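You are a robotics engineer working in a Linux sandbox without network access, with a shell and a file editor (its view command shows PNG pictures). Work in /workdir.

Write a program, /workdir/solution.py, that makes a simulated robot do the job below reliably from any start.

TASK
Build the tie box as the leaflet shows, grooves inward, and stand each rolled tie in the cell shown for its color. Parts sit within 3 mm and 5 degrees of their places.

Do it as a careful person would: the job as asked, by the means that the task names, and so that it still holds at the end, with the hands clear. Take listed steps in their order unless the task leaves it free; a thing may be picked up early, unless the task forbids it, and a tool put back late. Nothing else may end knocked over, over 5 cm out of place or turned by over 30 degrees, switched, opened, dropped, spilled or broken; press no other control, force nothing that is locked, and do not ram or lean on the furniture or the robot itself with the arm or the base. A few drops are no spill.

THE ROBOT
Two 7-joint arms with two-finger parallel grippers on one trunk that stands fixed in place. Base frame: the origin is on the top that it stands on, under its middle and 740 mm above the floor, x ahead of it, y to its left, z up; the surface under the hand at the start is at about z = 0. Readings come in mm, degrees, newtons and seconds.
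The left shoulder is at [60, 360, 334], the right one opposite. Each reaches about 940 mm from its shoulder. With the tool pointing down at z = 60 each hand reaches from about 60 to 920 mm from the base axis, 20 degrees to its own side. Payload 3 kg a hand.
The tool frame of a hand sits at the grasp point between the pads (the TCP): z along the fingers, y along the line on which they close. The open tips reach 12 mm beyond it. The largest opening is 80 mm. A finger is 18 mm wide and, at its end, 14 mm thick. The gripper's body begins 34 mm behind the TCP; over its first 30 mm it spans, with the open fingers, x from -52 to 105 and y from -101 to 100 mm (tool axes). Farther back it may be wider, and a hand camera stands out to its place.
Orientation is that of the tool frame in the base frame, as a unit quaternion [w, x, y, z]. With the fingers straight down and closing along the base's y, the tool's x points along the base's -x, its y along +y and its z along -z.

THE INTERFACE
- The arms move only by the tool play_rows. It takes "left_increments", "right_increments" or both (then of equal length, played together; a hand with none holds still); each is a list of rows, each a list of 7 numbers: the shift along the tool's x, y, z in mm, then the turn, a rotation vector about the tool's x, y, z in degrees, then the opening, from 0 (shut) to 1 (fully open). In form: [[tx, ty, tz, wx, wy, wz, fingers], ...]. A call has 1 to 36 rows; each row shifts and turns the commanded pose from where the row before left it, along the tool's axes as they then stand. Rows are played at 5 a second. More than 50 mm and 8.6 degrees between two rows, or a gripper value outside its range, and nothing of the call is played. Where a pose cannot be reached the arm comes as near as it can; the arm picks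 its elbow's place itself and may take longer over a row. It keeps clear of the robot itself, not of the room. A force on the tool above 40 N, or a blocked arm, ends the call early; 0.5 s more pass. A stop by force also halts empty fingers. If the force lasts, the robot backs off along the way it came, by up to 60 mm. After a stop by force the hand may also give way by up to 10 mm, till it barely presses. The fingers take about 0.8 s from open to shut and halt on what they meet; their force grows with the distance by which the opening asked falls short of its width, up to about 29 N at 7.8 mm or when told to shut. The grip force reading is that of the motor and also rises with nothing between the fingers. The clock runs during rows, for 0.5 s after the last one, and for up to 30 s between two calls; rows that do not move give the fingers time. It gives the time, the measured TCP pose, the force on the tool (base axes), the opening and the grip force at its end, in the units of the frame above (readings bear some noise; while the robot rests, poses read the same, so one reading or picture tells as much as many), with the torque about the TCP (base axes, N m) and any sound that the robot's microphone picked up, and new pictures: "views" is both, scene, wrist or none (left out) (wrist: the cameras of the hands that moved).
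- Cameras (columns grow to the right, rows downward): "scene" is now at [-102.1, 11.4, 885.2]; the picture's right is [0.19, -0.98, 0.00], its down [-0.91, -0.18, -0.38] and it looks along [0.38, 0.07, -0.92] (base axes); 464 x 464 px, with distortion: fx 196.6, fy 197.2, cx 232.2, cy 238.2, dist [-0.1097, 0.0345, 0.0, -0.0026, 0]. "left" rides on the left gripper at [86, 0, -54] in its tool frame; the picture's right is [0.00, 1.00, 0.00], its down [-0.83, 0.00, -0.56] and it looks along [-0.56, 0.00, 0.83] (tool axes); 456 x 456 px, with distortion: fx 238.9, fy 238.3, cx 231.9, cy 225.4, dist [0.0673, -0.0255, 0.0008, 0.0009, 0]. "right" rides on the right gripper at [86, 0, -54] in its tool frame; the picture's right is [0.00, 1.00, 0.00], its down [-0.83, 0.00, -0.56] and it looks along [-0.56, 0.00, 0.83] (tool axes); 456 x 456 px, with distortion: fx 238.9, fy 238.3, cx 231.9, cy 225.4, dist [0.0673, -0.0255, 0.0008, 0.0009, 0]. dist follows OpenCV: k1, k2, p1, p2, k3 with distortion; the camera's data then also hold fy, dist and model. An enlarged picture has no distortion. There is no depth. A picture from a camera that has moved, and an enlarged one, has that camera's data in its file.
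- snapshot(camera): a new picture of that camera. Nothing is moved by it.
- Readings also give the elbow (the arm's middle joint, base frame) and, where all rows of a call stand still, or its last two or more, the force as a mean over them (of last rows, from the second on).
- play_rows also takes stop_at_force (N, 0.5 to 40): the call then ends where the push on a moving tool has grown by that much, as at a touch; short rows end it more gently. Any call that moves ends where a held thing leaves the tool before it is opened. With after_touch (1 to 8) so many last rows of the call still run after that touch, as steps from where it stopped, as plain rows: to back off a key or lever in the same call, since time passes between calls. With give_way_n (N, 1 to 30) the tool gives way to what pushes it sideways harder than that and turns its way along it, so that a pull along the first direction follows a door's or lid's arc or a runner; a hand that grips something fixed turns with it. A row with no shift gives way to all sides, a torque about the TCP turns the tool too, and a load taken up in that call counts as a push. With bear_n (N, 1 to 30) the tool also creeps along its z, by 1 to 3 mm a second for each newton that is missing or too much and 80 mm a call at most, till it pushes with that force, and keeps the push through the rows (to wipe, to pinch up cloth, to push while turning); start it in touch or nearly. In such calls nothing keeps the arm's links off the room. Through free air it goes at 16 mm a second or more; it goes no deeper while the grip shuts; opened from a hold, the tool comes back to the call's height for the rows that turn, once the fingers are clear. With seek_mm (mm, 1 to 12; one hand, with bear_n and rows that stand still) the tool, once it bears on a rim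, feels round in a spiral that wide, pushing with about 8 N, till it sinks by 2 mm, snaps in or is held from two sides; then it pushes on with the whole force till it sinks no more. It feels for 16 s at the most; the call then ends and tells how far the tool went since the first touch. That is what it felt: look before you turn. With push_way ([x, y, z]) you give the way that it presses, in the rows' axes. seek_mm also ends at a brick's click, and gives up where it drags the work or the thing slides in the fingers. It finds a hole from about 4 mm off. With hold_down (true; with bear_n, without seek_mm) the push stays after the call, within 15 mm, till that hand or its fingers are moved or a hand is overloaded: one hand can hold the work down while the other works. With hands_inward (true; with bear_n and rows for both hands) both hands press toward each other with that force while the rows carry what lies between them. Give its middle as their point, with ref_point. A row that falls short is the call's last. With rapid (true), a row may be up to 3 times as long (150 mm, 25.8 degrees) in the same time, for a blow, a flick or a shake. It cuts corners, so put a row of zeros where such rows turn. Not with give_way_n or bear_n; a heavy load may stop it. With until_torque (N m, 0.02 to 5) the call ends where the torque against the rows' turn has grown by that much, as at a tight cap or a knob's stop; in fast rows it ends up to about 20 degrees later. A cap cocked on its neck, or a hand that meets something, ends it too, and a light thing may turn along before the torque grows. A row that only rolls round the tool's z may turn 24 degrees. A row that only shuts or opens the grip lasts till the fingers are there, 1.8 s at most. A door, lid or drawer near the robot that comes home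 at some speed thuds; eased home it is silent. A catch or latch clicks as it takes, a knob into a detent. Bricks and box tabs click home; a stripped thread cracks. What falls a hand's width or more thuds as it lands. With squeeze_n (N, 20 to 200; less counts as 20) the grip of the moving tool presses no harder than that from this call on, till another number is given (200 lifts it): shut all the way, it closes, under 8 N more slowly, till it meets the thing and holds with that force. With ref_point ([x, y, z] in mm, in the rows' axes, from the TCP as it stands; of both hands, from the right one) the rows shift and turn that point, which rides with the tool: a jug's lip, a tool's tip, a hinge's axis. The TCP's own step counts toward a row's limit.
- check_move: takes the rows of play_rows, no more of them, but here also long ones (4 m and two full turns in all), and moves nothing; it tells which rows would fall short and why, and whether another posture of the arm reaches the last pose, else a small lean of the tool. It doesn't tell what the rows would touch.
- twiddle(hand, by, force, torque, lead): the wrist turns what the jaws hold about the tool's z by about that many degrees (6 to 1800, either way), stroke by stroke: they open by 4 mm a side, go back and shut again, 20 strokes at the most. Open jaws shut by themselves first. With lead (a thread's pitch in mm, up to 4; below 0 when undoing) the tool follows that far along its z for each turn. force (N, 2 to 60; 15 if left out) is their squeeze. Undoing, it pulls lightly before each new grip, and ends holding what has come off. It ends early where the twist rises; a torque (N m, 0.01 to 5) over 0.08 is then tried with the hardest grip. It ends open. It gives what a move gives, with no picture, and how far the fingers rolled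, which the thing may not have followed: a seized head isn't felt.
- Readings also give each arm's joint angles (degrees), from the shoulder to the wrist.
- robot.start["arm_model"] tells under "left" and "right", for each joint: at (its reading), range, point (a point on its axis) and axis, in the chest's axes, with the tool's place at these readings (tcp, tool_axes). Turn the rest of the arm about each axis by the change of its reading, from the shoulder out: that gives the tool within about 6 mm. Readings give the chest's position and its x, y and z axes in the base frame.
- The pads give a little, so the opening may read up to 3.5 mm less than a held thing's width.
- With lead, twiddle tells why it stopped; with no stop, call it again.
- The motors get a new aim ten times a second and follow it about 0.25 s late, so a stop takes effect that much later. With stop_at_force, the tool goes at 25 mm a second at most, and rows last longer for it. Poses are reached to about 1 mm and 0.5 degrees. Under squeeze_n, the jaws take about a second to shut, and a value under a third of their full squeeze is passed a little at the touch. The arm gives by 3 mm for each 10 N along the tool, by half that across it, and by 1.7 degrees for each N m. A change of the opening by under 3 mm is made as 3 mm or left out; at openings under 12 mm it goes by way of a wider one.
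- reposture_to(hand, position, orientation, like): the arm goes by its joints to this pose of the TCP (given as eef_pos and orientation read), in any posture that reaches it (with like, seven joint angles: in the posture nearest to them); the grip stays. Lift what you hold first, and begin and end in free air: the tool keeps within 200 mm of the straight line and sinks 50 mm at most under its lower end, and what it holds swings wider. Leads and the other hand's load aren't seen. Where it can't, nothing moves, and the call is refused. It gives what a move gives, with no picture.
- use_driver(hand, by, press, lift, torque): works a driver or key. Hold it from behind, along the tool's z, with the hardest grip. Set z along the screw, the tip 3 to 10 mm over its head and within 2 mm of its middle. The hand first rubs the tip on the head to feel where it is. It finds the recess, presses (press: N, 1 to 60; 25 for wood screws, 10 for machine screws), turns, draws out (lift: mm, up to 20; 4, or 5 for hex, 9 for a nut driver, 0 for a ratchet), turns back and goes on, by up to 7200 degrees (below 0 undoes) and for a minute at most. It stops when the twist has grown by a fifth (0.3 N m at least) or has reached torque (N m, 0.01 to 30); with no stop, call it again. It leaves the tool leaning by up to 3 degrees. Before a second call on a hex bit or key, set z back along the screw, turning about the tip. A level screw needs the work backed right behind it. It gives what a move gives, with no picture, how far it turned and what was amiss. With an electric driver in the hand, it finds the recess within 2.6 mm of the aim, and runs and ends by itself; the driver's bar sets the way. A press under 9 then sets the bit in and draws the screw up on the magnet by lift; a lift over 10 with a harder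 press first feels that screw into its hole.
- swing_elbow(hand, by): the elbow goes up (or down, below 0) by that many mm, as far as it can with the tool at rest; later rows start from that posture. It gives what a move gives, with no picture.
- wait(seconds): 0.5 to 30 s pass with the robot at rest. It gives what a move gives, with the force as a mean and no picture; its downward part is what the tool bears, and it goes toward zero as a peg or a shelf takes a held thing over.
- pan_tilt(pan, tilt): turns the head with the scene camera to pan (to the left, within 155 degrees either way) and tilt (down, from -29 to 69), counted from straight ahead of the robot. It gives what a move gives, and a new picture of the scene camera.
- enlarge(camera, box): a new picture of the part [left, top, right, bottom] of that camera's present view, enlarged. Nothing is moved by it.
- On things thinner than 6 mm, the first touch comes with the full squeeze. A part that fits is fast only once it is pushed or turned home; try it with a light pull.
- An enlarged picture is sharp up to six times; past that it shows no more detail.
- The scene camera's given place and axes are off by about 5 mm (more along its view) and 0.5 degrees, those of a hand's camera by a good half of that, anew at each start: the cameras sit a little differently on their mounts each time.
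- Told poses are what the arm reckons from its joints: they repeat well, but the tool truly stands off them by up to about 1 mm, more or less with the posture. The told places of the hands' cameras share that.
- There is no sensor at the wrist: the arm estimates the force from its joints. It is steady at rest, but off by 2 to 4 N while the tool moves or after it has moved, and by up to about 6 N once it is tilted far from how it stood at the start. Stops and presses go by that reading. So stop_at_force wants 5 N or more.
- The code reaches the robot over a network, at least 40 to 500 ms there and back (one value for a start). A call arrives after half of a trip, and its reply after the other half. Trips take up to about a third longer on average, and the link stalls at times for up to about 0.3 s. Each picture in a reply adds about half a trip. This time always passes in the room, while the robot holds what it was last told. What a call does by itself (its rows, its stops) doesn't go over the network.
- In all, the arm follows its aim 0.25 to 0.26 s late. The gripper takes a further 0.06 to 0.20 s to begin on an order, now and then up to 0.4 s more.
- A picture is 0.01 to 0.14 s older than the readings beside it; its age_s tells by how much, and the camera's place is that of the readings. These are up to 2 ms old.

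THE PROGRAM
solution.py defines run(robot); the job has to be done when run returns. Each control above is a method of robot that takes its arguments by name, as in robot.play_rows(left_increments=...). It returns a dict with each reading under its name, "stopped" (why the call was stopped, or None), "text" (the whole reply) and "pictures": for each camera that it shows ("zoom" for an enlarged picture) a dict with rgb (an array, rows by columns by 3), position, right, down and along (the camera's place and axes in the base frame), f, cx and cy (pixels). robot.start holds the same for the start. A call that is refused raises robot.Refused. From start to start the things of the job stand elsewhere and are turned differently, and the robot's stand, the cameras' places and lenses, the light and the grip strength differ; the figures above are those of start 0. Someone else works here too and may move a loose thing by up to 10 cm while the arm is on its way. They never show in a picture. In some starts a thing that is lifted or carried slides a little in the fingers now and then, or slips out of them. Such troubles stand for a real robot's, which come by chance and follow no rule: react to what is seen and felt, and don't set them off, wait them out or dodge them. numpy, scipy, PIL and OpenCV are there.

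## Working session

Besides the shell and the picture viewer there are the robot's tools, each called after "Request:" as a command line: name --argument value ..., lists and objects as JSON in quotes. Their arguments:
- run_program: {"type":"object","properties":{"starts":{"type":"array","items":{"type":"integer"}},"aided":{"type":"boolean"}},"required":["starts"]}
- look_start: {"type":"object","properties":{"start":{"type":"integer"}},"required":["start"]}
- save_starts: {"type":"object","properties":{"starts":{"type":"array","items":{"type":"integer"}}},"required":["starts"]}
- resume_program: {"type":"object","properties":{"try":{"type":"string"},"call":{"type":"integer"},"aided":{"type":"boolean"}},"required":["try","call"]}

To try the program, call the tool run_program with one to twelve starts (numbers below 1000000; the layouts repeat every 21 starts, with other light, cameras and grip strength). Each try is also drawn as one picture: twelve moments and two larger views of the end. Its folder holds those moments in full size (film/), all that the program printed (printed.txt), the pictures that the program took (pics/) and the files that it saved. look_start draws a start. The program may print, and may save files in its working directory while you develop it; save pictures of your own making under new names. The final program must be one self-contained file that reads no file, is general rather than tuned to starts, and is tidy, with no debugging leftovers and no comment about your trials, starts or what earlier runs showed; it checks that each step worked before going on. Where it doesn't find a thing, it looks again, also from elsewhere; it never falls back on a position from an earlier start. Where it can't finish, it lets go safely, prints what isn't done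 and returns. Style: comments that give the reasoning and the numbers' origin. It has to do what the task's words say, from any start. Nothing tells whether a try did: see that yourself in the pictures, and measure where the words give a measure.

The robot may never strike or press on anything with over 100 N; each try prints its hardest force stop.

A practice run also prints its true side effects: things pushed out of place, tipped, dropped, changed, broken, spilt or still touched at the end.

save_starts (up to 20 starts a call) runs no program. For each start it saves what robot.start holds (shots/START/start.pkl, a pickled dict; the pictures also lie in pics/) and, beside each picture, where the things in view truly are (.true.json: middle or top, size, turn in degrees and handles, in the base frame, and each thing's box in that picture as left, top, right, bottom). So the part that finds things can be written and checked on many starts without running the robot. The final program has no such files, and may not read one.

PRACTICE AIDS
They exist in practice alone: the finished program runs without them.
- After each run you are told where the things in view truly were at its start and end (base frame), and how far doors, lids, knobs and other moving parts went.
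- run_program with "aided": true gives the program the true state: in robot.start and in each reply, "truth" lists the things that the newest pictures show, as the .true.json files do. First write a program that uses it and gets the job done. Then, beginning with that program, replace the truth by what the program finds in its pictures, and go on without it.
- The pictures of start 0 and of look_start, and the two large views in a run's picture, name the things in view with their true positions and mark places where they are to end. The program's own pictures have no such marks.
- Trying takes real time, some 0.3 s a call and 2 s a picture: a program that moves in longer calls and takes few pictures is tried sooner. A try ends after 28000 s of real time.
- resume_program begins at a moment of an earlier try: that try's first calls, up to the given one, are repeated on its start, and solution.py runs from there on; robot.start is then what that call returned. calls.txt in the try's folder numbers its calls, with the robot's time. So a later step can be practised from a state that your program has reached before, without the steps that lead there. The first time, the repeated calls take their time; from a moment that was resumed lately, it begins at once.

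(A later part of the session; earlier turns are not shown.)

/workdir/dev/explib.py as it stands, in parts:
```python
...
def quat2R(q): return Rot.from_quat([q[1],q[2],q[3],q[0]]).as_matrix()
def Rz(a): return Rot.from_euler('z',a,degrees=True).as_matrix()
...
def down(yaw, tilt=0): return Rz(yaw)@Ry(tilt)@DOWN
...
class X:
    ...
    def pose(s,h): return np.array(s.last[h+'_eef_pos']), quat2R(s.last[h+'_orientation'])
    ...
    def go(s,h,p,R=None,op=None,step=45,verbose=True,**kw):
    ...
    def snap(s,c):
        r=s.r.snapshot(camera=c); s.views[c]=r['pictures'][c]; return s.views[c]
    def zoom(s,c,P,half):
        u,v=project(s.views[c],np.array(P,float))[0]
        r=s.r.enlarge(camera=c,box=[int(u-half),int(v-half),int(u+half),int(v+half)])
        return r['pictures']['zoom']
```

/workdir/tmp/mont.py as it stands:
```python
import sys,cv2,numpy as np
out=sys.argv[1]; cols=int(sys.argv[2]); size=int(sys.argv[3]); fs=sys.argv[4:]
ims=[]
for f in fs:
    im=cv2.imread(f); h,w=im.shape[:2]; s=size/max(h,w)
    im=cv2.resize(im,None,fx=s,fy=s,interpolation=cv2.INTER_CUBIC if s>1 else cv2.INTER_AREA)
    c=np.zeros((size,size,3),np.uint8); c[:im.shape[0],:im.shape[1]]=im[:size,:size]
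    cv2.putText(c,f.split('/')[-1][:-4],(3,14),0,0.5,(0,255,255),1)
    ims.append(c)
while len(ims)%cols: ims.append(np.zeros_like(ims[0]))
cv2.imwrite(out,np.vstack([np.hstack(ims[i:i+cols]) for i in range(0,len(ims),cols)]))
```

View /workdir/tmp/a.png

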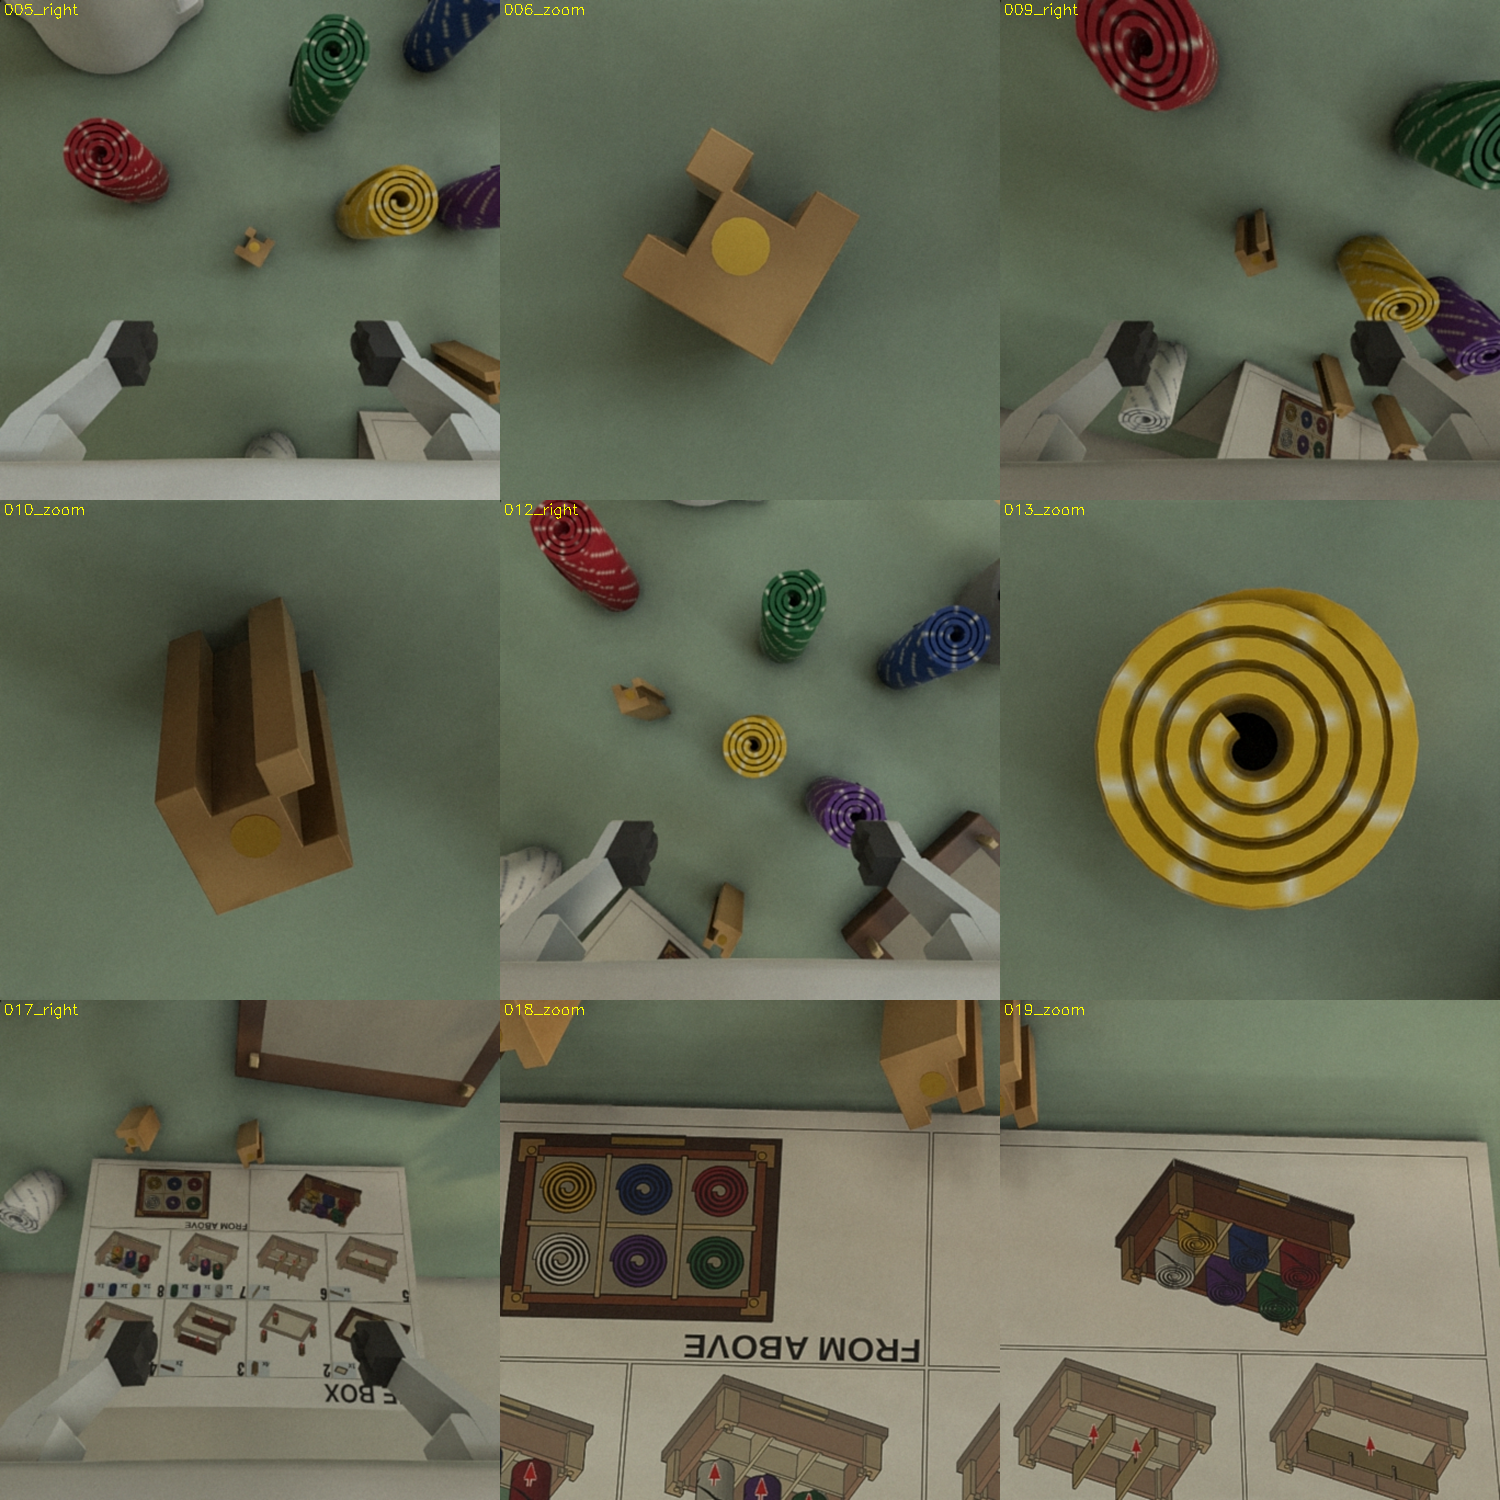

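View /workdir/tmp/b.png

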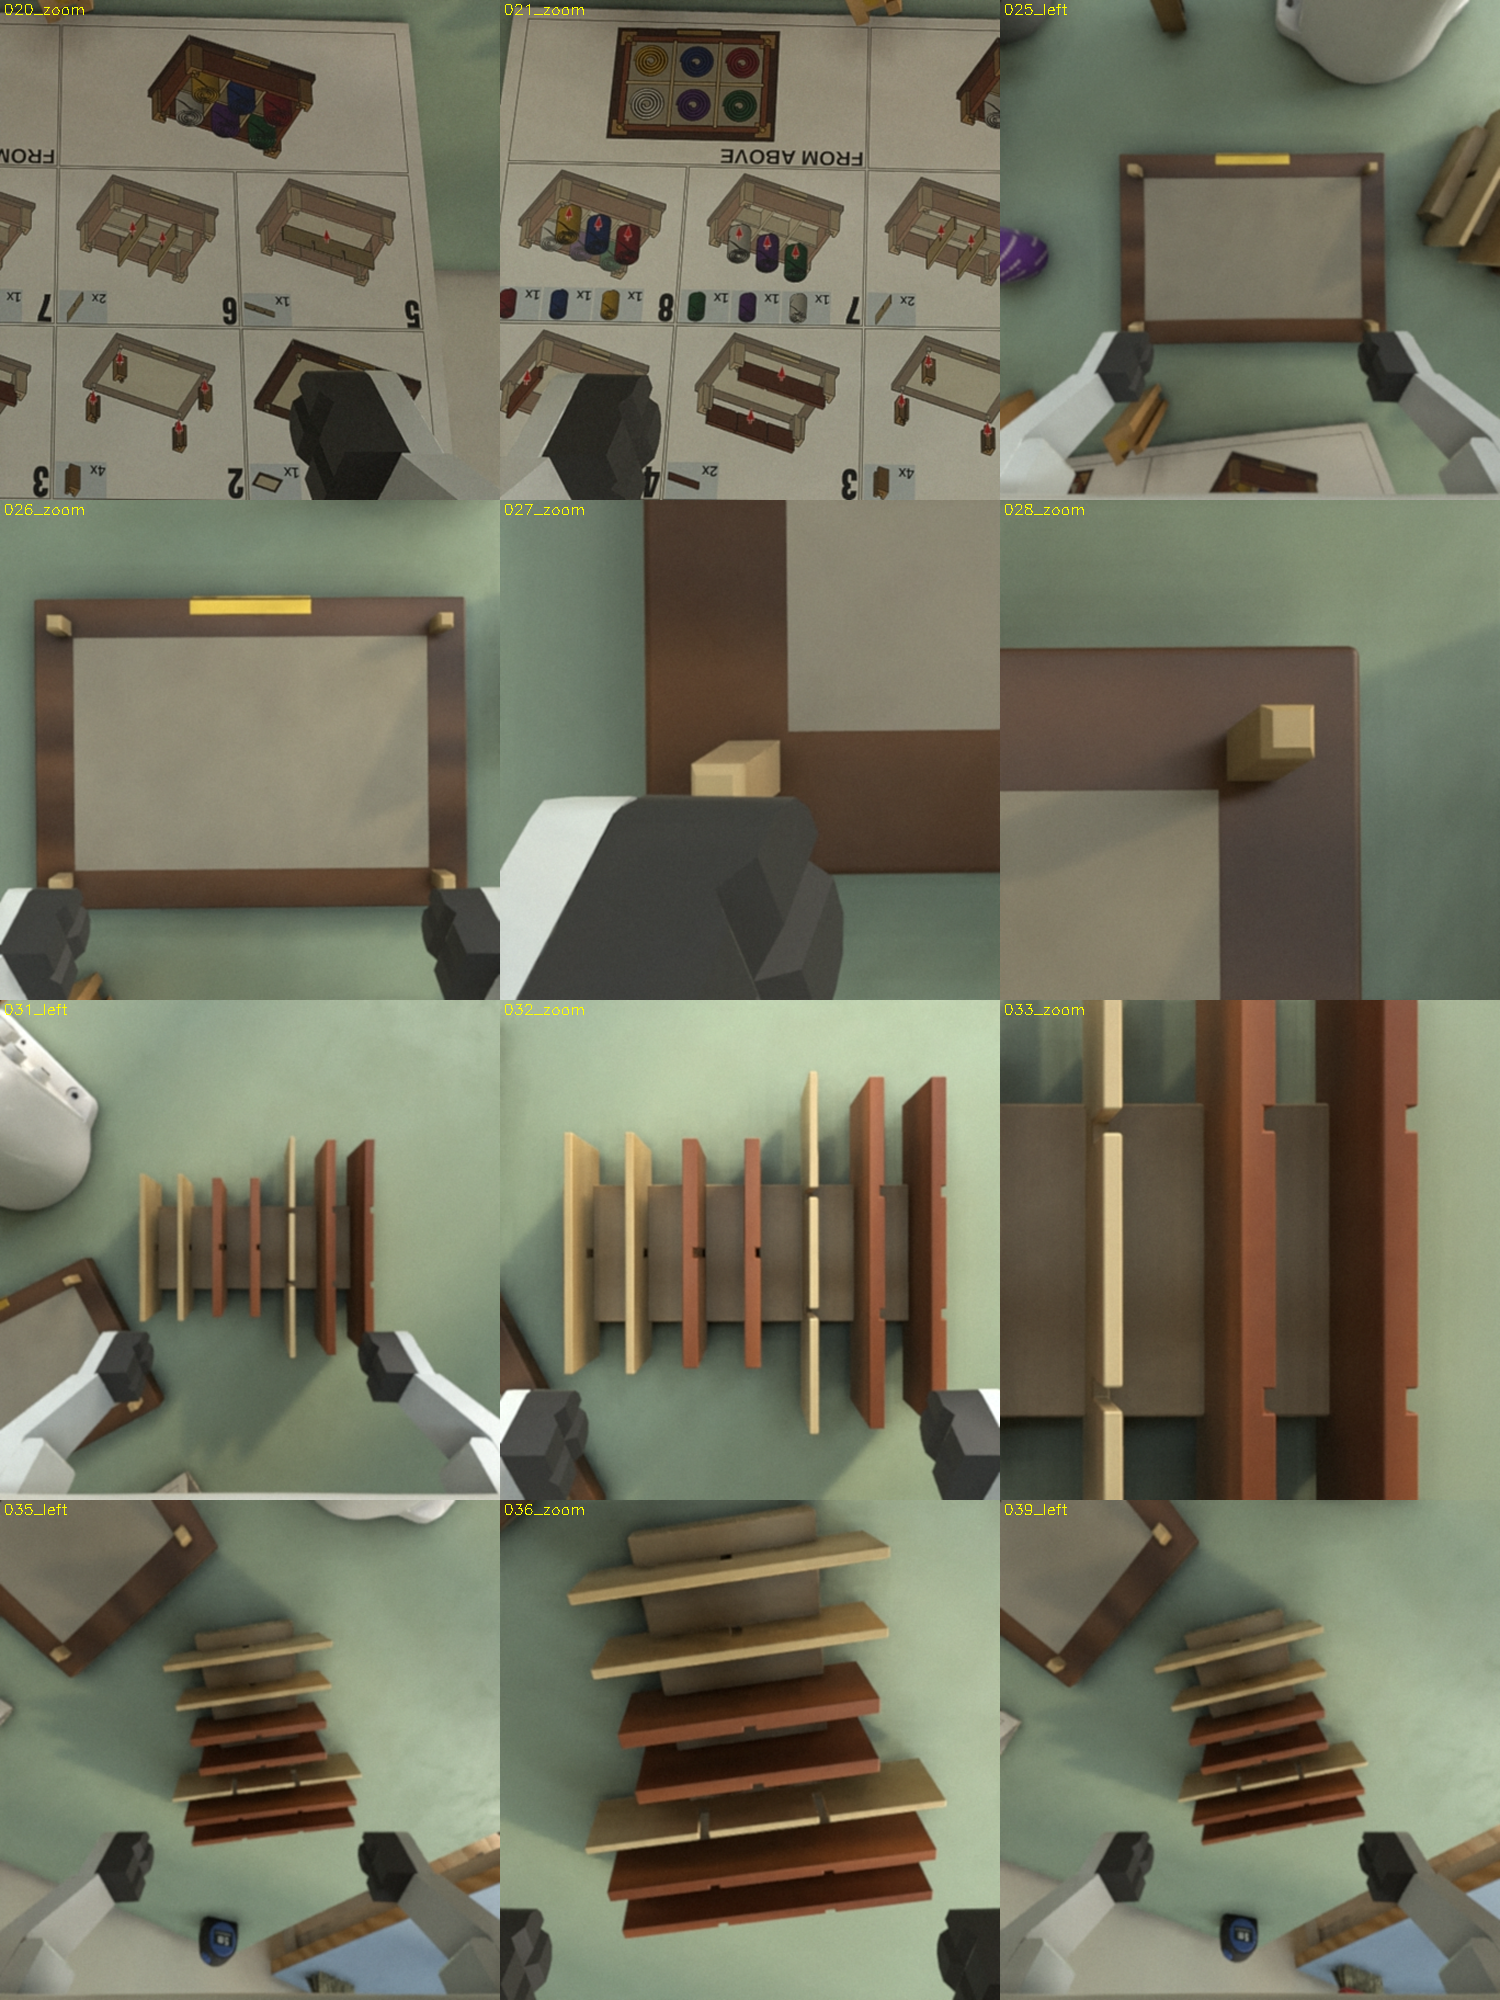

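View /workdir/runs/004_start2/film.png

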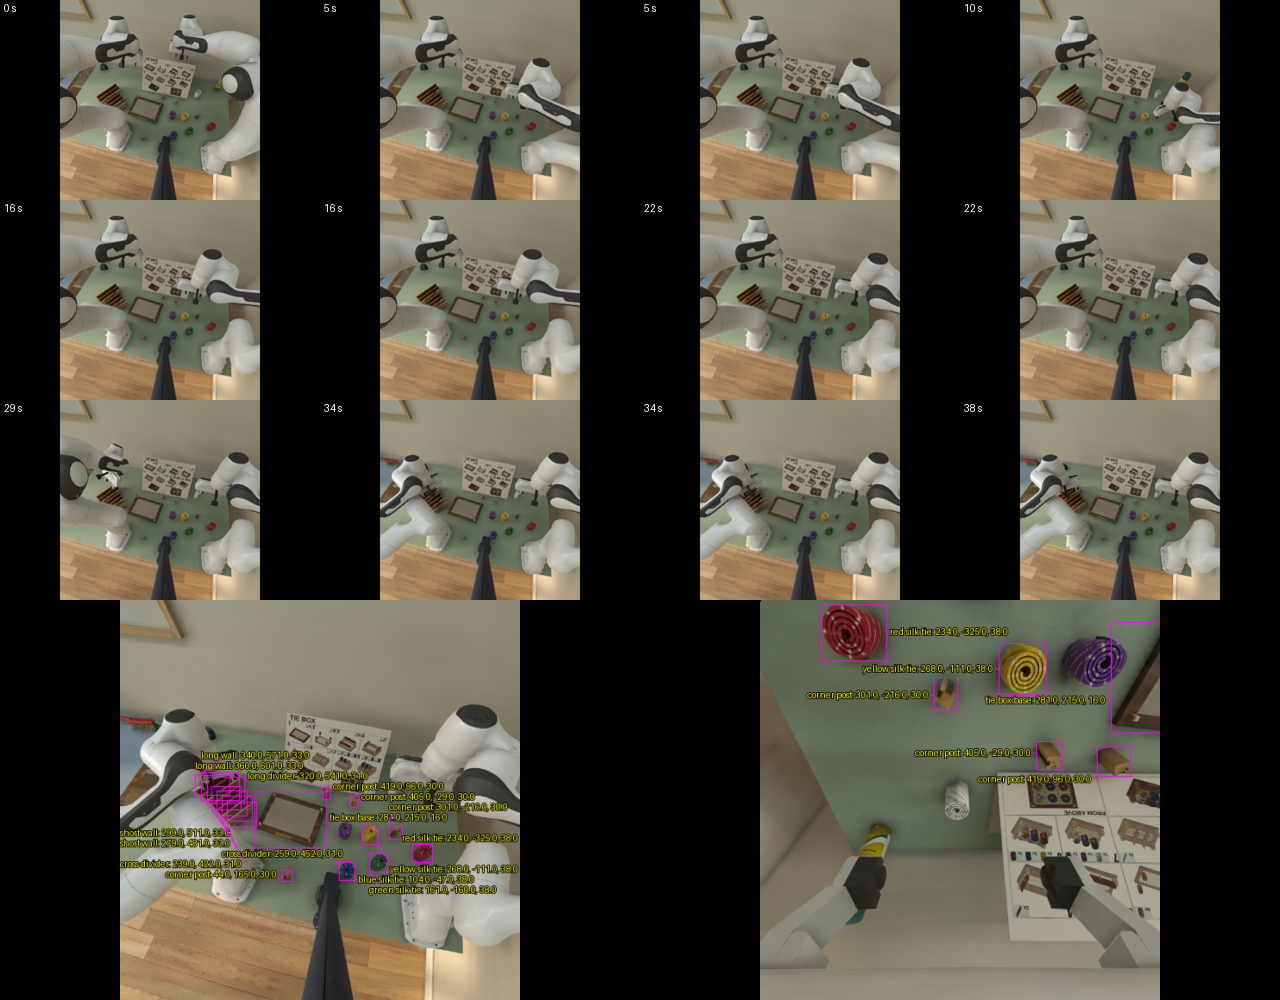

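```bash
cd /workdir; cat > dev/util.py <<'E'
import numpy as np, cv2, json
np.set_printoptions(precision=2, suppress=True, linewidth=160)
def load(path):
    d=json.load(open(path[:-4]+'.json'))
    for k in ['position','right','down','along','dist']:
        if k in d: d[k]=np.array(d[k],float)
    d['rgb']=cv2.imread(path)[...,::-1].copy(); return d
def project(pic, P):
    d = np.atleast_2d(P) - pic['position']
    x = d @ pic['right'] / (d @ pic['along']); y = d @ pic['down'] / (d @ pic['along'])
    k = pic.get('dist', np.zeros(5)); r2 = x*x+y*y
    g = 1 + k[0]*r2 + k[1]*r2*r2
    return np.c_[pic['cx']+pic['f']*(x*g+2*k[2]*x*y+k[3]*(r2+2*x*x)), pic['cy']+pic.get('fy',pic['f'])*(y*g+k[2]*(r2+2*y*y)+2*k[3]*x*y)]
def ray(pic,uv):
    uv=np.atleast_2d(uv).astype(float)
    K=np.array([[pic['f'],0,pic['cx']],[0,pic.get('fy',pic['f']),pic['cy']],[0,0,1]])
    n=cv2.undistortPoints(uv[:,None],K,pic.get('dist',np.zeros(5)))[:,0]
    return n[:,:1]*pic['right']+n[:,1:]*pic['down']+pic['along']
def onz(pic,uv,z):
    r=ray(pic,uv); return pic['position']+r*((z-pic['position'][2])/r[:,2:])
def rect(pic,c,yaw,hx,hy,res):
    a=np.radians(yaw); ex=np.array([np.cos(a),np.sin(a),0]); ey=np.array([-np.sin(a),np.cos(a),0])
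    X,Y=np.meshgrid(np.arange(-hx,hx,res),np.arange(hy,-hy,-res))
    P=np.array(c,float)+X[...,None]*ex+Y[...,None]*ey
    uv=project(pic,P.reshape(-1,3)).reshape(*X.shape,2).astype(np.float32)
    return cv2.remap(pic['rgb'],uv[...,0],uv[...,1],cv2.INTER_CUBIC)
def peaks(prof,res,x0,thr=0.15):
    from scipy.ndimage import gaussian_filter1d
    g=np.linalg.norm(gaussian_filter1d(prof.astype(float),1.5,axis=0,order=1),axis=1)
    out=[]
    for i in range(1,len(g)-1):
        if g[i]>g[i-1] and g[i]>=g[i+1] and g[i]>thr*g.max():
            out.append((round(float(x0+res*(i+0.5*(g[i-1]-g[i+1])/(g[i-1]-2*g[i]+g[i+1]))),2),round(float(g[i]),1)))
    return out
E
cat > tmp/m.py <<'E'
import sys; sys.path.insert(0,'dev')
from util import *
D='runs/004_start2/pics/'
p=load(D+'006_zoom.png'); print({k:v for k,v in p.items() if k!='rgb'})
c=onz(p,np.array([741-500,246])*456/500,60)[0]; print(c)
im=rect(p,c,149,20,20,0.05); cv2.imwrite('tmp/r1.png',im[...,::-1])
def row(im,y,h,res,hx,hy): i=int((hy-y)/res); return peaks(im[i-h:i+h].mean(0),res,-hx)
def col(im,x,h,res,hx,hy): i=int((hx+x)/res); return peaks(im[::-1,i-h:i+h].mean(1),res,-hy)
for y in (-9,0,9): print('row',y,row(im,y,20,.05,20,20))
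for y in (-9,0,9): print('col',y,col(im,y,20,.05,20,20))
p=load(D+'026_zoom.png')
im=rect(p,[281,215,12],-97,140,105,0.25); cv2.imwrite('tmp/r2.png',im[...,::-1])
print('base'); print(row(im,0,40,.25,140,105)); print(col(im,60,40,.25,140,105)); print(col(im,0,40,.25,140,105));print(row(im,-86,8,.25,140,105))
p=load(D+'028_zoom.png')
B=np.array([[np.cos(np.radians(-97)),-np.sin(np.radians(-97)),0],[np.sin(np.radians(-97)),np.cos(np.radians(-97)),0],[0,0,1]])
for z in (12,32):
    im=rect(p,np.array([281,215,z])+B@[-108,-73,0],-97,30,30,0.075); cv2.imwrite(f'tmp/r3_{z}.png',im[...,::-1])
    print(z,[row(im,y,10,.075,30,30) for y in (0,15)]);print(z,[col(im,y,10,.075,30,30) for y in (0,15)])
p=load(D+'033_zoom.png')
im=rect(p,[340,571,58],-34,60,60,0.15); cv2.imwrite('tmp/r4.png',im[...,::-1])
print('wall',col(im,0,40,.15,60,60)); print(col(im,35,10,.15,60,60))
for y in (2,3,4,39,40,-36): print(y,row(im,y,3,.15,60,60))
E
python3 tmp/m.py; python3 tmp/mont.py tmp/a.png 2 700 tmp/r1.png tmp/r2.png tmp/r3_32.png tmp/r4.png
```

```text
{'position': array([ 300.6, -216.9,  260.5]), 'right': array([-0.,  1., -0.]), 'down': array([ 1.,  0., -0.]), 'along': array([-0., -0., -1.]), 'f': 1361.8, 'cx': 221.8, 'cy': 224.5, 'age_s': 0.048}
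[ 300.16 -217.44   60.  ]
row -9 [(-11.52, 10.7), (11.44, 4.4), (11.7, 5.4)]
row 0 [(-11.61, 9.9), (-3.9, 6.4), (3.83, 10.2), (5.52, 4.7), (5.82, 14.4)]
row 9 [(-11.84, 3.7), (-11.6, 8.7), (-5.27, 5.0), (-4.99, 14.4), (-4.04, 2.3), (3.48, 3.9), (4.94, 12.7), (11.35, 5.3), (11.63, 10.8)]
col -9 [(-11.71, 7.2), (-11.46, 2.3), (11.14, 1.3), (11.54, 7.1)]
col 0 [(-11.67, 12.6), (-3.82, 6.9), (3.9, 8.8), (5.93, 16.5)]
col 9 [(-11.58, 4.5), (-4.97, 9.0), (-4.67, 1.9), (5.0, 12.1), (11.6, 7.2)]
base
[(-128.3, 5.3), (-105.52, 17.7), (106.54, 17.2), (128.36, 3.0), (129.84, 8.2)]
[(-91.45, 4.8), (-68.15, 15.7), (70.96, 16.4), (94.38, 8.0)]
[(-93.34, 13.3), (-92.02, 14.3), (-90.59, 25.9), (-82.47, 27.0), (-68.59, 15.9), (70.4, 16.3), (93.69, 8.2)]
[(-126.83, 8.3), (-35.22, 28.3), (37.18, 25.3), (130.27, 10.2)]
12 [[(-20.06, 8.1), (-19.66, 2.8), (-19.15, 4.5), (1.75, 7.1), (4.33, 1.4), (4.85, 1.4), (5.45, 1.3), (6.0, 1.3)], [(-20.18, 9.7), (-19.73, 2.6), (3.0, 15.5)]]
12 [[(-19.28, 14.7), (-18.71, 3.6), (-7.08, 2.9), (2.64, 6.9), (5.18, 2.6), (5.72, 2.6)], [(-19.17, 13.6), (-18.61, 2.7), (4.17, 11.6)]]
32 [[(-10.23, 7.9), (-9.38, 5.8), (-3.3, 27.7), (-2.72, 8.2), (2.94, 15.9), (4.83, 7.3)], [(-10.34, 10.2), (-9.94, 2.7), (-9.47, 3.1), (11.1, 15.2)]]
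32 [[(-12.31, 20.1), (-11.77, 3.5), (-3.51, 19.7), (2.94, 18.3), (4.59, 5.9)], [(-12.17, 14.3), (-11.65, 3.0), (9.36, 10.9)]]
wall [(-39.6, 27.4), (-34.91, 38.3), (-14.39, 7.9), (-4.89, 11.1), (3.65, 7.6), (17.08, 9.8), (30.98, 10.0), (39.34, 18.0)]
[(-44.32, 4.2), (-42.78, 2.2), (-42.03, 4.7), (-38.75, 5.0), (-37.94, 7.1), (-14.24, 7.5), (-8.29, 2.3), (-4.67, 9.5), (0.86, 9.5), (17.29, 10.0), (31.15, 10.2), (36.59, 12.7), (39.2, 3.5)]
2 [(-37.48, 15.9), (-36.62, 4.8), (-31.0, 22.1), (-30.18, 10.1), (33.5, 9.8), (40.07, 11.6), (40.89, 9.9)]
3 [(-37.48, 11.7), (-30.93, 16.8), (-30.14, 6.6), (33.54, 10.0), (40.01, 14.0), (40.89, 9.1)]
4 [(-54.58, 1.1), (-44.97, 1.2), (-37.98, 4.4), (-37.22, 7.4), (-30.32, 1.4), (-4.12, 1.2), (15.41, 1.3), (21.35, 1.1), (33.66, 2.6), (40.67, 5.9), (42.16, 1.4), (42.55, 1.3), (43.83, 1.2), (58.86, 1.6)]
39 [(-37.17, 13.4), (-30.51, 10.2), (33.8, 20.0), (39.94, 7.8), (40.63, 13.8)]
40 [(-59.8, 0.6), (-58.98, 0.5), (-58.17, 0.5), (-57.78, 0.9), (-57.14, 1.1), (-56.3, 0.5), (-55.81, 0.5), (-55.02, 0.9), (-54.06, 0.5), (-53.6, 0.4), (-52.61, 0.5), (-51.94, 0.5), (-51.39, 0.5), (-49.54, 0.7), (-48.77, 0.6), (-48.03, 0.7), (-46.9, 0.4), (-45.94, 0.8), (-45.16, 0.6), (-43.92, 0.7), (-43.27, 0.7), (-42.61, 0.8), (-41.67, 0.4), (-41.31, 0.5), (-40.5, 0.5), (-39.27, 0.7), (-38.58, 0.9), (-37.73, 0.7), (-36.68, 0.5), (-35.56, 0.5), (-35.03, 0.6), (-34.27, 0.6), (-32.96, 0.6), (-32.37, 0.6), (-30.98, 0.4), (-29.65, 0.6), (-28.95, 0.4), (-28.23, 0.6), (-27.54, 0.5), (-27.12, 0.5), (-26.55, 0.5), (-25.15, 0.4), (-23.98, 1.0), (-22.82, 1.0), (-22.11, 1.1), (-21.5, 0.6), (-20.51, 0.8), (-19.75, 0.6), (-18.39, 0.6), (-17.92, 0.4), (-17.05, 0.9), (-15.28, 0.8), (-13.08, 0.5), (-12.03, 0.6), (-11.52, 1.1), (-11.01, 0.7), (-8.92, 0.6), (-8.18, 0.6), (-7.65, 0.7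), (-7.04, 0.6), (-5.92, 0.7), (-5.2, 0.6), (-4.29, 0.5), (-3.57, 0.5), (-1.81, 0.7), (-0.91, 0.7), (-0.29, 1.2), (0.35, 0.6), (1.62, 0.9), (2.78, 0.6), (3.48, 1.3), (4.07, 0.6), (4.83, 0.8), (6.06, 0.9), (7.4, 0.5), (8.43, 0.7), (9.33, 0.4), (10.48, 0.5), (12.76, 0.6), (13.48, 0.7), (14.22, 1.0), (14.96, 0.8), (16.6, 0.5), (17.94, 0.8), (19.29, 0.4), (20.36, 0.7), (21.04, 0.8), (23.37, 0.6), (23.85, 0.6), (24.39, 0.9), (24.94, 1.5), (26.04, 0.8), (26.67, 0.4), (29.07, 0.8), (30.34, 0.9), (31.19, 0.5), (33.05, 1.4), (33.56, 2.6), (34.35, 1.1), (36.02, 0.9), (37.29, 0.5), (37.84, 0.6), (38.18, 0.6), (40.56, 2.2), (41.84, 0.5), (42.9, 0.5), (43.46, 0.8), (44.11, 0.5), (45.19, 0.6), (45.63, 0.6), (46.23, 0.5), (46.92, 1.1), (48.24, 0.4), (49.38, 0.5), (50.56, 0.6), (51.16, 0.5), (52.03, 0.6), (52.65, 0.5), (54.33, 0.5), (54.84, 0.4), (56.52, 0.8), (58.13, 0.9), (58.87, 0.8), (59.71, 0.5)]
-36 [(-36.7, 24.1), (-30.38, 45.9), (-29.49, 8.6), (33.5, 26.2), (38.82, 19.1), (39.53, 18.7), (40.45, 10.1)]
```

View /workdir/tmp/a.png

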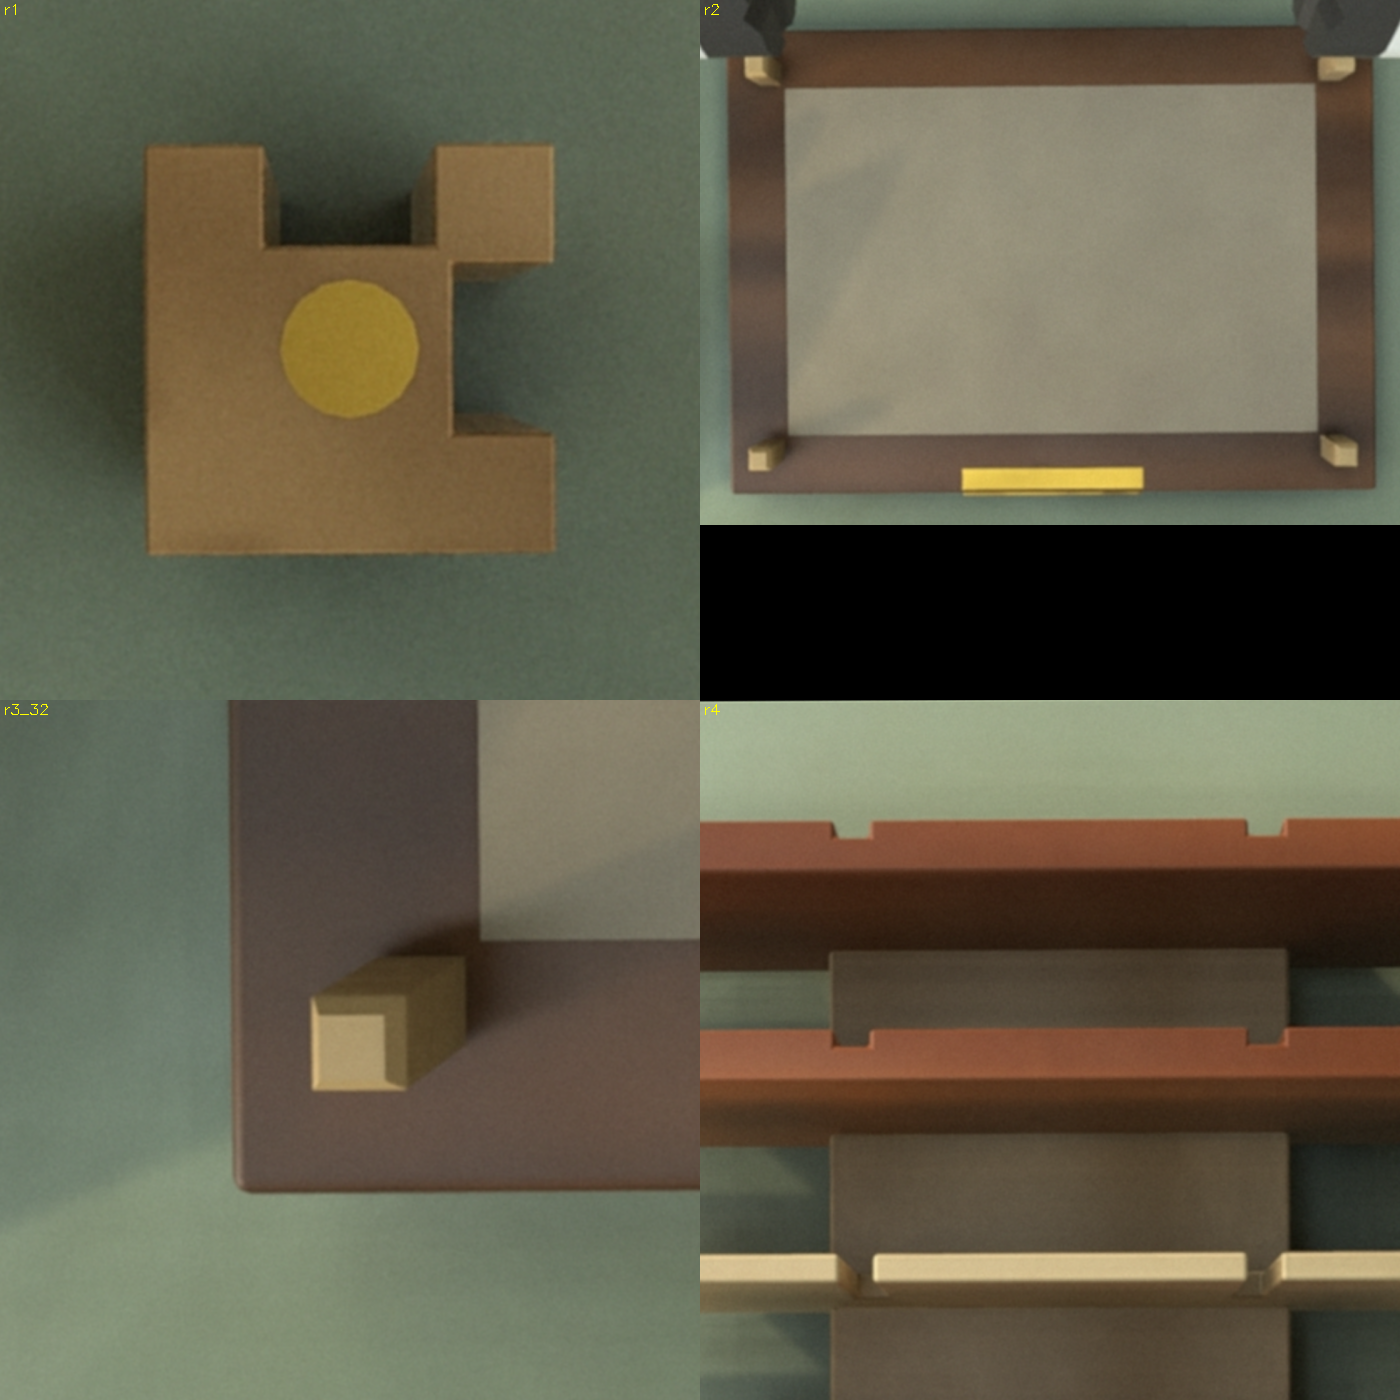

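```bash
cd /workdir; cat > dev/kin0.py <<'E'
SH={'right':np.array([60.,-360,334]),'left':np.array([60.,360,334])}
LIM=np.array([[-164.0, 164.0], [-99.0, 99.0], [-164.0, 164.0], [6.0, 174.0], [-164.0, 164.0], [-33.0, 179.0], [-209.0, 119.0]])
def rot(axis,a):
    a=np.radians(a); c,s=np.cos(a),np.sin(a); R=np.zeros(np.shape(a)+(3,3)); i,j=(axis+1)%3,(axis+2)%3
    R[...,axis,axis]=1; R[...,i,i]=c; R[...,j,j]=c; R[...,i,j]=-s; R[...,j,i]=s; return R
def fk(h,q):
    q=np.asarray(q,float); M=np.array([1,-1 if h=='left' else 1,1])
    Rs=[];R=np.eye(3)
    for i in range(7):
        R=R@rot(2 if i%2==0 else 1,q[...,i]); Rs.append(R)
    E=Rs[2]@[82.5,0,316]; W=E+Rs[3]@[-82.5,0,384]; T=W+Rs[5]@[-88,0,207]
    return SH[h]+T*M, Rs[6]*M*M[:,None], SH[h]+E*M, SH[h]+W*M
def ik(h,p,R,q7):
    M=np.array([1,-1 if h=='left' else 1,1]); p=(p-SH[h])*M; R=R*M*M[:,None]
    q7=np.atleast_1d(q7).astype(float)
    R6=R@rot(2,-q7); W=p-R6@[-88,0,207]; d=np.linalg.norm(W,axis=-1)
    a,b=np.hypot(82.5,316),np.hypot(82.5,384)
    with np.errstate(invalid='ignore'):
        q4=np.degrees(np.arccos((d*d-a*a-b*b)/(2*a*b))+np.arctan2(82.5,316)+np.arctan2(82.5,384))
        v=np.einsum('nji,j->ni',rot(1,q4),[82.5,0,316])+[-82.5,0,384]   # shoulder->wrist in frame 4
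        u=np.einsum('nji,nj->ni',R6,W)  # same in frame 6
        s5=-u[:,1]/v[:,0]; out=[]
        for sg in (1,-1):
            q5=np.degrees(np.arctan2(s5,sg*np.sqrt(1-s5*s5)))
            x5=v[:,0]*np.cos(np.radians(q5))
            q6=np.degrees(np.arctan2(x5,v[:,2])-np.arctan2(u[:,0],u[:,2])); q6=(q6+90)%360-90
            R3=R6@rot(1,-q6)@rot(2,-q5)@rot(1,-q4)
            for s2 in (1,-1):
                q2=s2*np.degrees(np.arccos(R3[:,2,2])); q1=np.degrees(np.arctan2(s2*R3[:,1,2],s2*R3[:,0,2])); q3=np.degrees(np.arctan2(s2*R3[:,2,1],-s2*R3[:,2,0]))
                out.append(np.c_[q1,q2,q3,q4,q5,q6,q7])
    Q=np.vstack(out); ok=((Q>LIM[:,0])&(Q<LIM[:,1])).all(1)
    return Q[ok]
def R2q(R):
    x,y,z,w=Rot.from_matrix(R).as_quat(); return [float(w),float(x),float(y),float(z)]
E
cat dev/explib.py dev/kin0.py > tmp/k.py; cat >> tmp/k.py <<'E'
for s in (0,2,6):
    d=pickle.load(open(f'shots/{s}/start.pkl','rb'))
    for h in ('left','right'):
        q=d['arm_model'][h]['at']; p,R,E,W=fk(h,q); print(h,q,p-d[h+'_eef_pos'],E-d[h+'_elbow'],Rot.from_matrix(R@quat2R(d[h+'_orientation']).T).as_rotvec(degrees=True))
        print(ik(h,p,R,q[6]))
for yaw in (0,180):
  for r in (150,180,210,240,280):
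    Q=ik('left',np.array([60+r,360,50]),down(yaw),np.arange(-205,119,15.))
    Q=Q[np.abs(Q[:,2])<100]
    print(yaw,r,len(Q)); 
    if r in(180,240):
        for q in Q: print('   ',q.round(0),fk('left',q)[2].round(0))
E
python3 tmp/k.py
```

```text
left [-2.6, -16.52, 0.64, 138.33, 0.22, 58.22, -2.11] [-0.01  0.14  0.06] [ 0.09 -0.61  0.51] [-0.01  0.03 -0.01]
[[ -2.6  -16.52   0.64 138.33   0.22  58.22  -2.11]]
right [40.65, 7.71, -9.86, 119.47, 1.72, 53.0, 29.88] [ 0.04 -0.07 -0.03] [0.58 0.37 0.44] [ 0.02 -0.04 -0.04]
[[ 40.65   7.71  -9.86 119.47   1.72  53.    29.88]]
left [2.92, -31.22, 0.44, 146.84, 0.3, 64.4, 3.23] [ 0.14 -0.19  0.31] [-0.15  0.32 -0.2 ] [-0.04  0.02 -0.05]
[[  2.92 -31.22   0.44 146.84   0.3   64.4    3.23]]
right [28.99, 25.16, 3.89, 88.11, -1.85, 66.73, 33.23] [-0.11 -0.28 -0.22] [ 0.07 -0.09 -0.07] [-0.01  0.04  0.01]
[[28.99 25.16  3.89 88.11 -1.85 66.73 33.23]]
left [-88.64, -20.03, -0.15, 144.76, -0.08, 55.24, -88.75] [ 0.1  -0.02  0.12] [-0.05  0.19  0.14] [ 0.03  0.01 -0.01]
[[-88.64 -20.03  -0.15 144.76  -0.08  55.24 -88.75]]
right [37.75, 8.88, 5.63, 115.92, -1.03, 55.25, 43.88] [-0.1   0.24  0.11] [-0.35 -0.18 -0.56] [0.01 0.02 0.02]
[[ 37.75   8.88   5.63 115.92  -1.03  55.25  43.88]]
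0 150 5
0 180 7
    [   3.   11.  -11.  163. -162.   -7. -205.] [199. 368. 630.]
    [  -4.   10.   15.  164.  155.   -6. -145.] [197. 348. 630.]
    [  -5.   10.   20.  166.  145.   -6. -130.] [192. 343. 632.]
    [  -5.    9.   24.  169.  134.   -5. -115.] [185. 337. 635.]
    [   1.    7.   23.  171.  123.   -3. -100.] [175. 327. 638.]
    [  -5.    7.  -19.  173. -119.   -2.   95.] [171. 397. 639.]
    [   4.    8.  -24.  169. -130.   -4.  110.] [182. 386. 636.]
0 210 9
0 240 10
    [ 52.   7. -30. 173.  77.   4. -55.] [160. 300. 639.]
    [   9.   16.  -15.  153. -160.  -12. -205.] [225. 356. 616.]
    [ -13.   16.   21.  154.  152.  -12. -145.] [224. 366. 616.]
    [ -19.   16.   31.  156.  140.  -13. -130.] [222. 371. 618.]
    [ -26.   17.   40.  159.  127.  -14. -115.] [219. 378. 619.]
    [ -35.   18.   51.  162.  114.  -15. -100.] [218. 393. 618.]
    [-53.  27.  67. 166.  97. -25. -85.] [226. 451. 600.]
    [118.  64. -74. 173. 103.  62. -55.] [ -6.  63. 453.]
    [  40.   19.  -56.  163. -109.  -17.   95.] [218. 318. 617.]
    [  29.   17.  -44.  160. -123.  -14.  110.] [218. 338. 619.]
0 280 15
180 150 7
180 180 9
    [  -5.    7.  -19.  173. -119.   -2.  -85.] [171. 397. 639.]
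    [   4.    8.  -24.  169. -130.   -4.  -70.] [182. 386. 636.]
    [   5.   10.  -22.  167. -141.   -6.  -55.] [190. 379. 633.]
    [   4.   10.  -17.  165. -152.   -6.  -40.] [195. 373. 631.]
    [   3.   11.  -11.  163. -162.   -7.  -25.] [199. 368. 630.]
    [ -4.  10.  15. 164. 155.  -6.  35.] [197. 348. 630.]
    [ -5.  10.  20. 166. 145.  -6.  50.] [192. 343. 632.]
    [ -5.   9.  24. 169. 134.  -5.  65.] [185. 337. 635.]
    [  1.   7.  23. 171. 123.  -3.  80.] [175. 327. 638.]
180 210 11
180 240 10
    [  40.   19.  -56.  163. -109.  -17.  -85.] [218. 318. 617.]
    [  29.   17.  -44.  160. -123.  -14.  -70.] [218. 338. 619.]
    [  21.   16.  -34.  157. -136.  -13.  -55.] [221. 347. 618.]
    [  15.   16.  -24.  155. -148.  -13.  -40.] [223. 352. 617.]
    [   9.   16.  -15.  153. -160.  -12.  -25.] [225. 356. 616.]
    [-13.  16.  21. 154. 152. -12.  35.] [224. 366. 616.]
    [-19.  16.  31. 156. 140. -13.  50.] [222. 371. 618.]
    [-26.  17.  40. 159. 127. -14.  65.] [219. 378. 619.]
    [-35.  18.  51. 162. 114. -15.  80.] [218. 393. 618.]
    [-53.  27.  67. 166.  97. -25.  95.] [226. 451. 600.]
180 280 14
```

```bash
cd /workdir; cat dev/explib.py dev/kin0.py > solution.py; cat >> solution.py <<'E'
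def run(robot):
    x=X(robot); T0=time.time()
    def rep(h,q):
        p,R,E,W=fk(h,q); t=x.last['t']
        try:
            r=robot.reposture_to(hand=h,position=[float(v) for v in p],orientation=R2q(R),like=[float(v) for v in q])
        except robot.Refused as e:
            print('REFUSED',p,np.round(q),e); return
        x.last.update(r); p1,R1=x.pose(h)
        print('rep',p,np.round(q),'->',np.array(r[h+'_joint angles'])-q,p1-p,Rot.from_matrix(R1@R.T).as_rotvec(degrees=True),r['stopped'],round(r['t']-t,1),'real',round(time.time()-T0,1))
        return r
    def best(h,p,R,q7=None,near=None):
        Q=ik(h,np.array(p,float),R,np.arange(-205,119,3.) if q7 is None else q7)
        c=np.abs(Q[:,2])+(0 if near is None else np.abs(Q-near).sum(1))
        return Q[np.argmin(c)]
    r=rep('right',best('right',[450,-300,330],down(0))); print(r['text'])
    rep('left',best('left',[400,360,250],down(0)))
    # fine steps
    for row in [[0,0,0,0,0,0]]+[[0,.2,0,0,0,0]]*5+[[0,-.2,0,0,0,0]]*5+[[.3,0,0,0,0,0]]*3+[[0,0,0,0,0,.1]]*4+[[0,0,0,0,0,-.1]]*4+[[0,0,30,0,0,0],[0,0,0,0,0,0],[0,0,-30,0,0,0],[0,0,0,0,0,0]]:
        r=robot.play_rows(left_increments=[row+[1]]); x.last.update(r)
        print(row,r['left_eef_pos'],r['left_orientation'],r['left_joint angles'],r['left_wrist_force'],r['t'])
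    print('real',time.time()-T0)
    r=robot.check_move(left_increments=[[50,0,0,0,0,0,1]]*6); print(r)
    r=robot.check_move(left_increments=[[0,0,150,0,0,0,1],[300,0,0,0,0,0,1]]); print(r['text'])
    for rr,yaw,q7 in [(240,180,40),(180,180,40),(150,180,40),(130,180,40),(110,180,40),(180,0,-140),(180,90,-50),(180,90,-205)]:
        try: q=best('left',[60+rr,360,160],down(yaw),q7)
        except Exception as e: print('noik',rr,yaw); continue
        rep('left',q)
        r=robot.check_move(left_increments=[[0,0,25,0,0,0,1]]*4); print(r['text'])
    x.snap('scene'); x.zoom('scene',[100,360,200],100)
    rep('left',best('left',[400,360,250],down(0)))
    rep('left',best('left',[300,620,250],down(45)))
    x.snap('scene'); x.zoom('scene',[60,360,200],80); x.zoom('scene',[0,0,50],60)
    rep('right',best('right',[300,-100,250],down(120)))
    x.snap('right')
    rep('right',best('right',[300,-50,250],down(160)))
    x.snap('right')
    # drag the base by a peg
    B=Rz(-97); peg=np.array([281,215,0])+B@[108.5,-73,0]
    rep('right',best('right',peg+[0,0,150],down(83)))
    x.go('right',peg+[0,0,32],op=.4)
    r=robot.play_rows(right_increments=[[0,0,0,0,0,0,0]]*3); x.open['right']=0; x.last.update(r); print(r['text'])
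    r=x.go('right',peg+[0,-20,32],step=5); 
    r=x.go('right',peg+[-70,-20,32],step=5); 
    r=x.go('right',peg+[-70,-20,32],down(120),step=5); 
    r=robot.play_rows(right_increments=[[0,0,0,0,0,0,.4]]*3); x.open['right']=.4; x.last.update(r)
    x.go('right',x.pose('right')[0]+[0,0,150])
    print('real',time.time()-T0)
E
```

```text
(no output)
```

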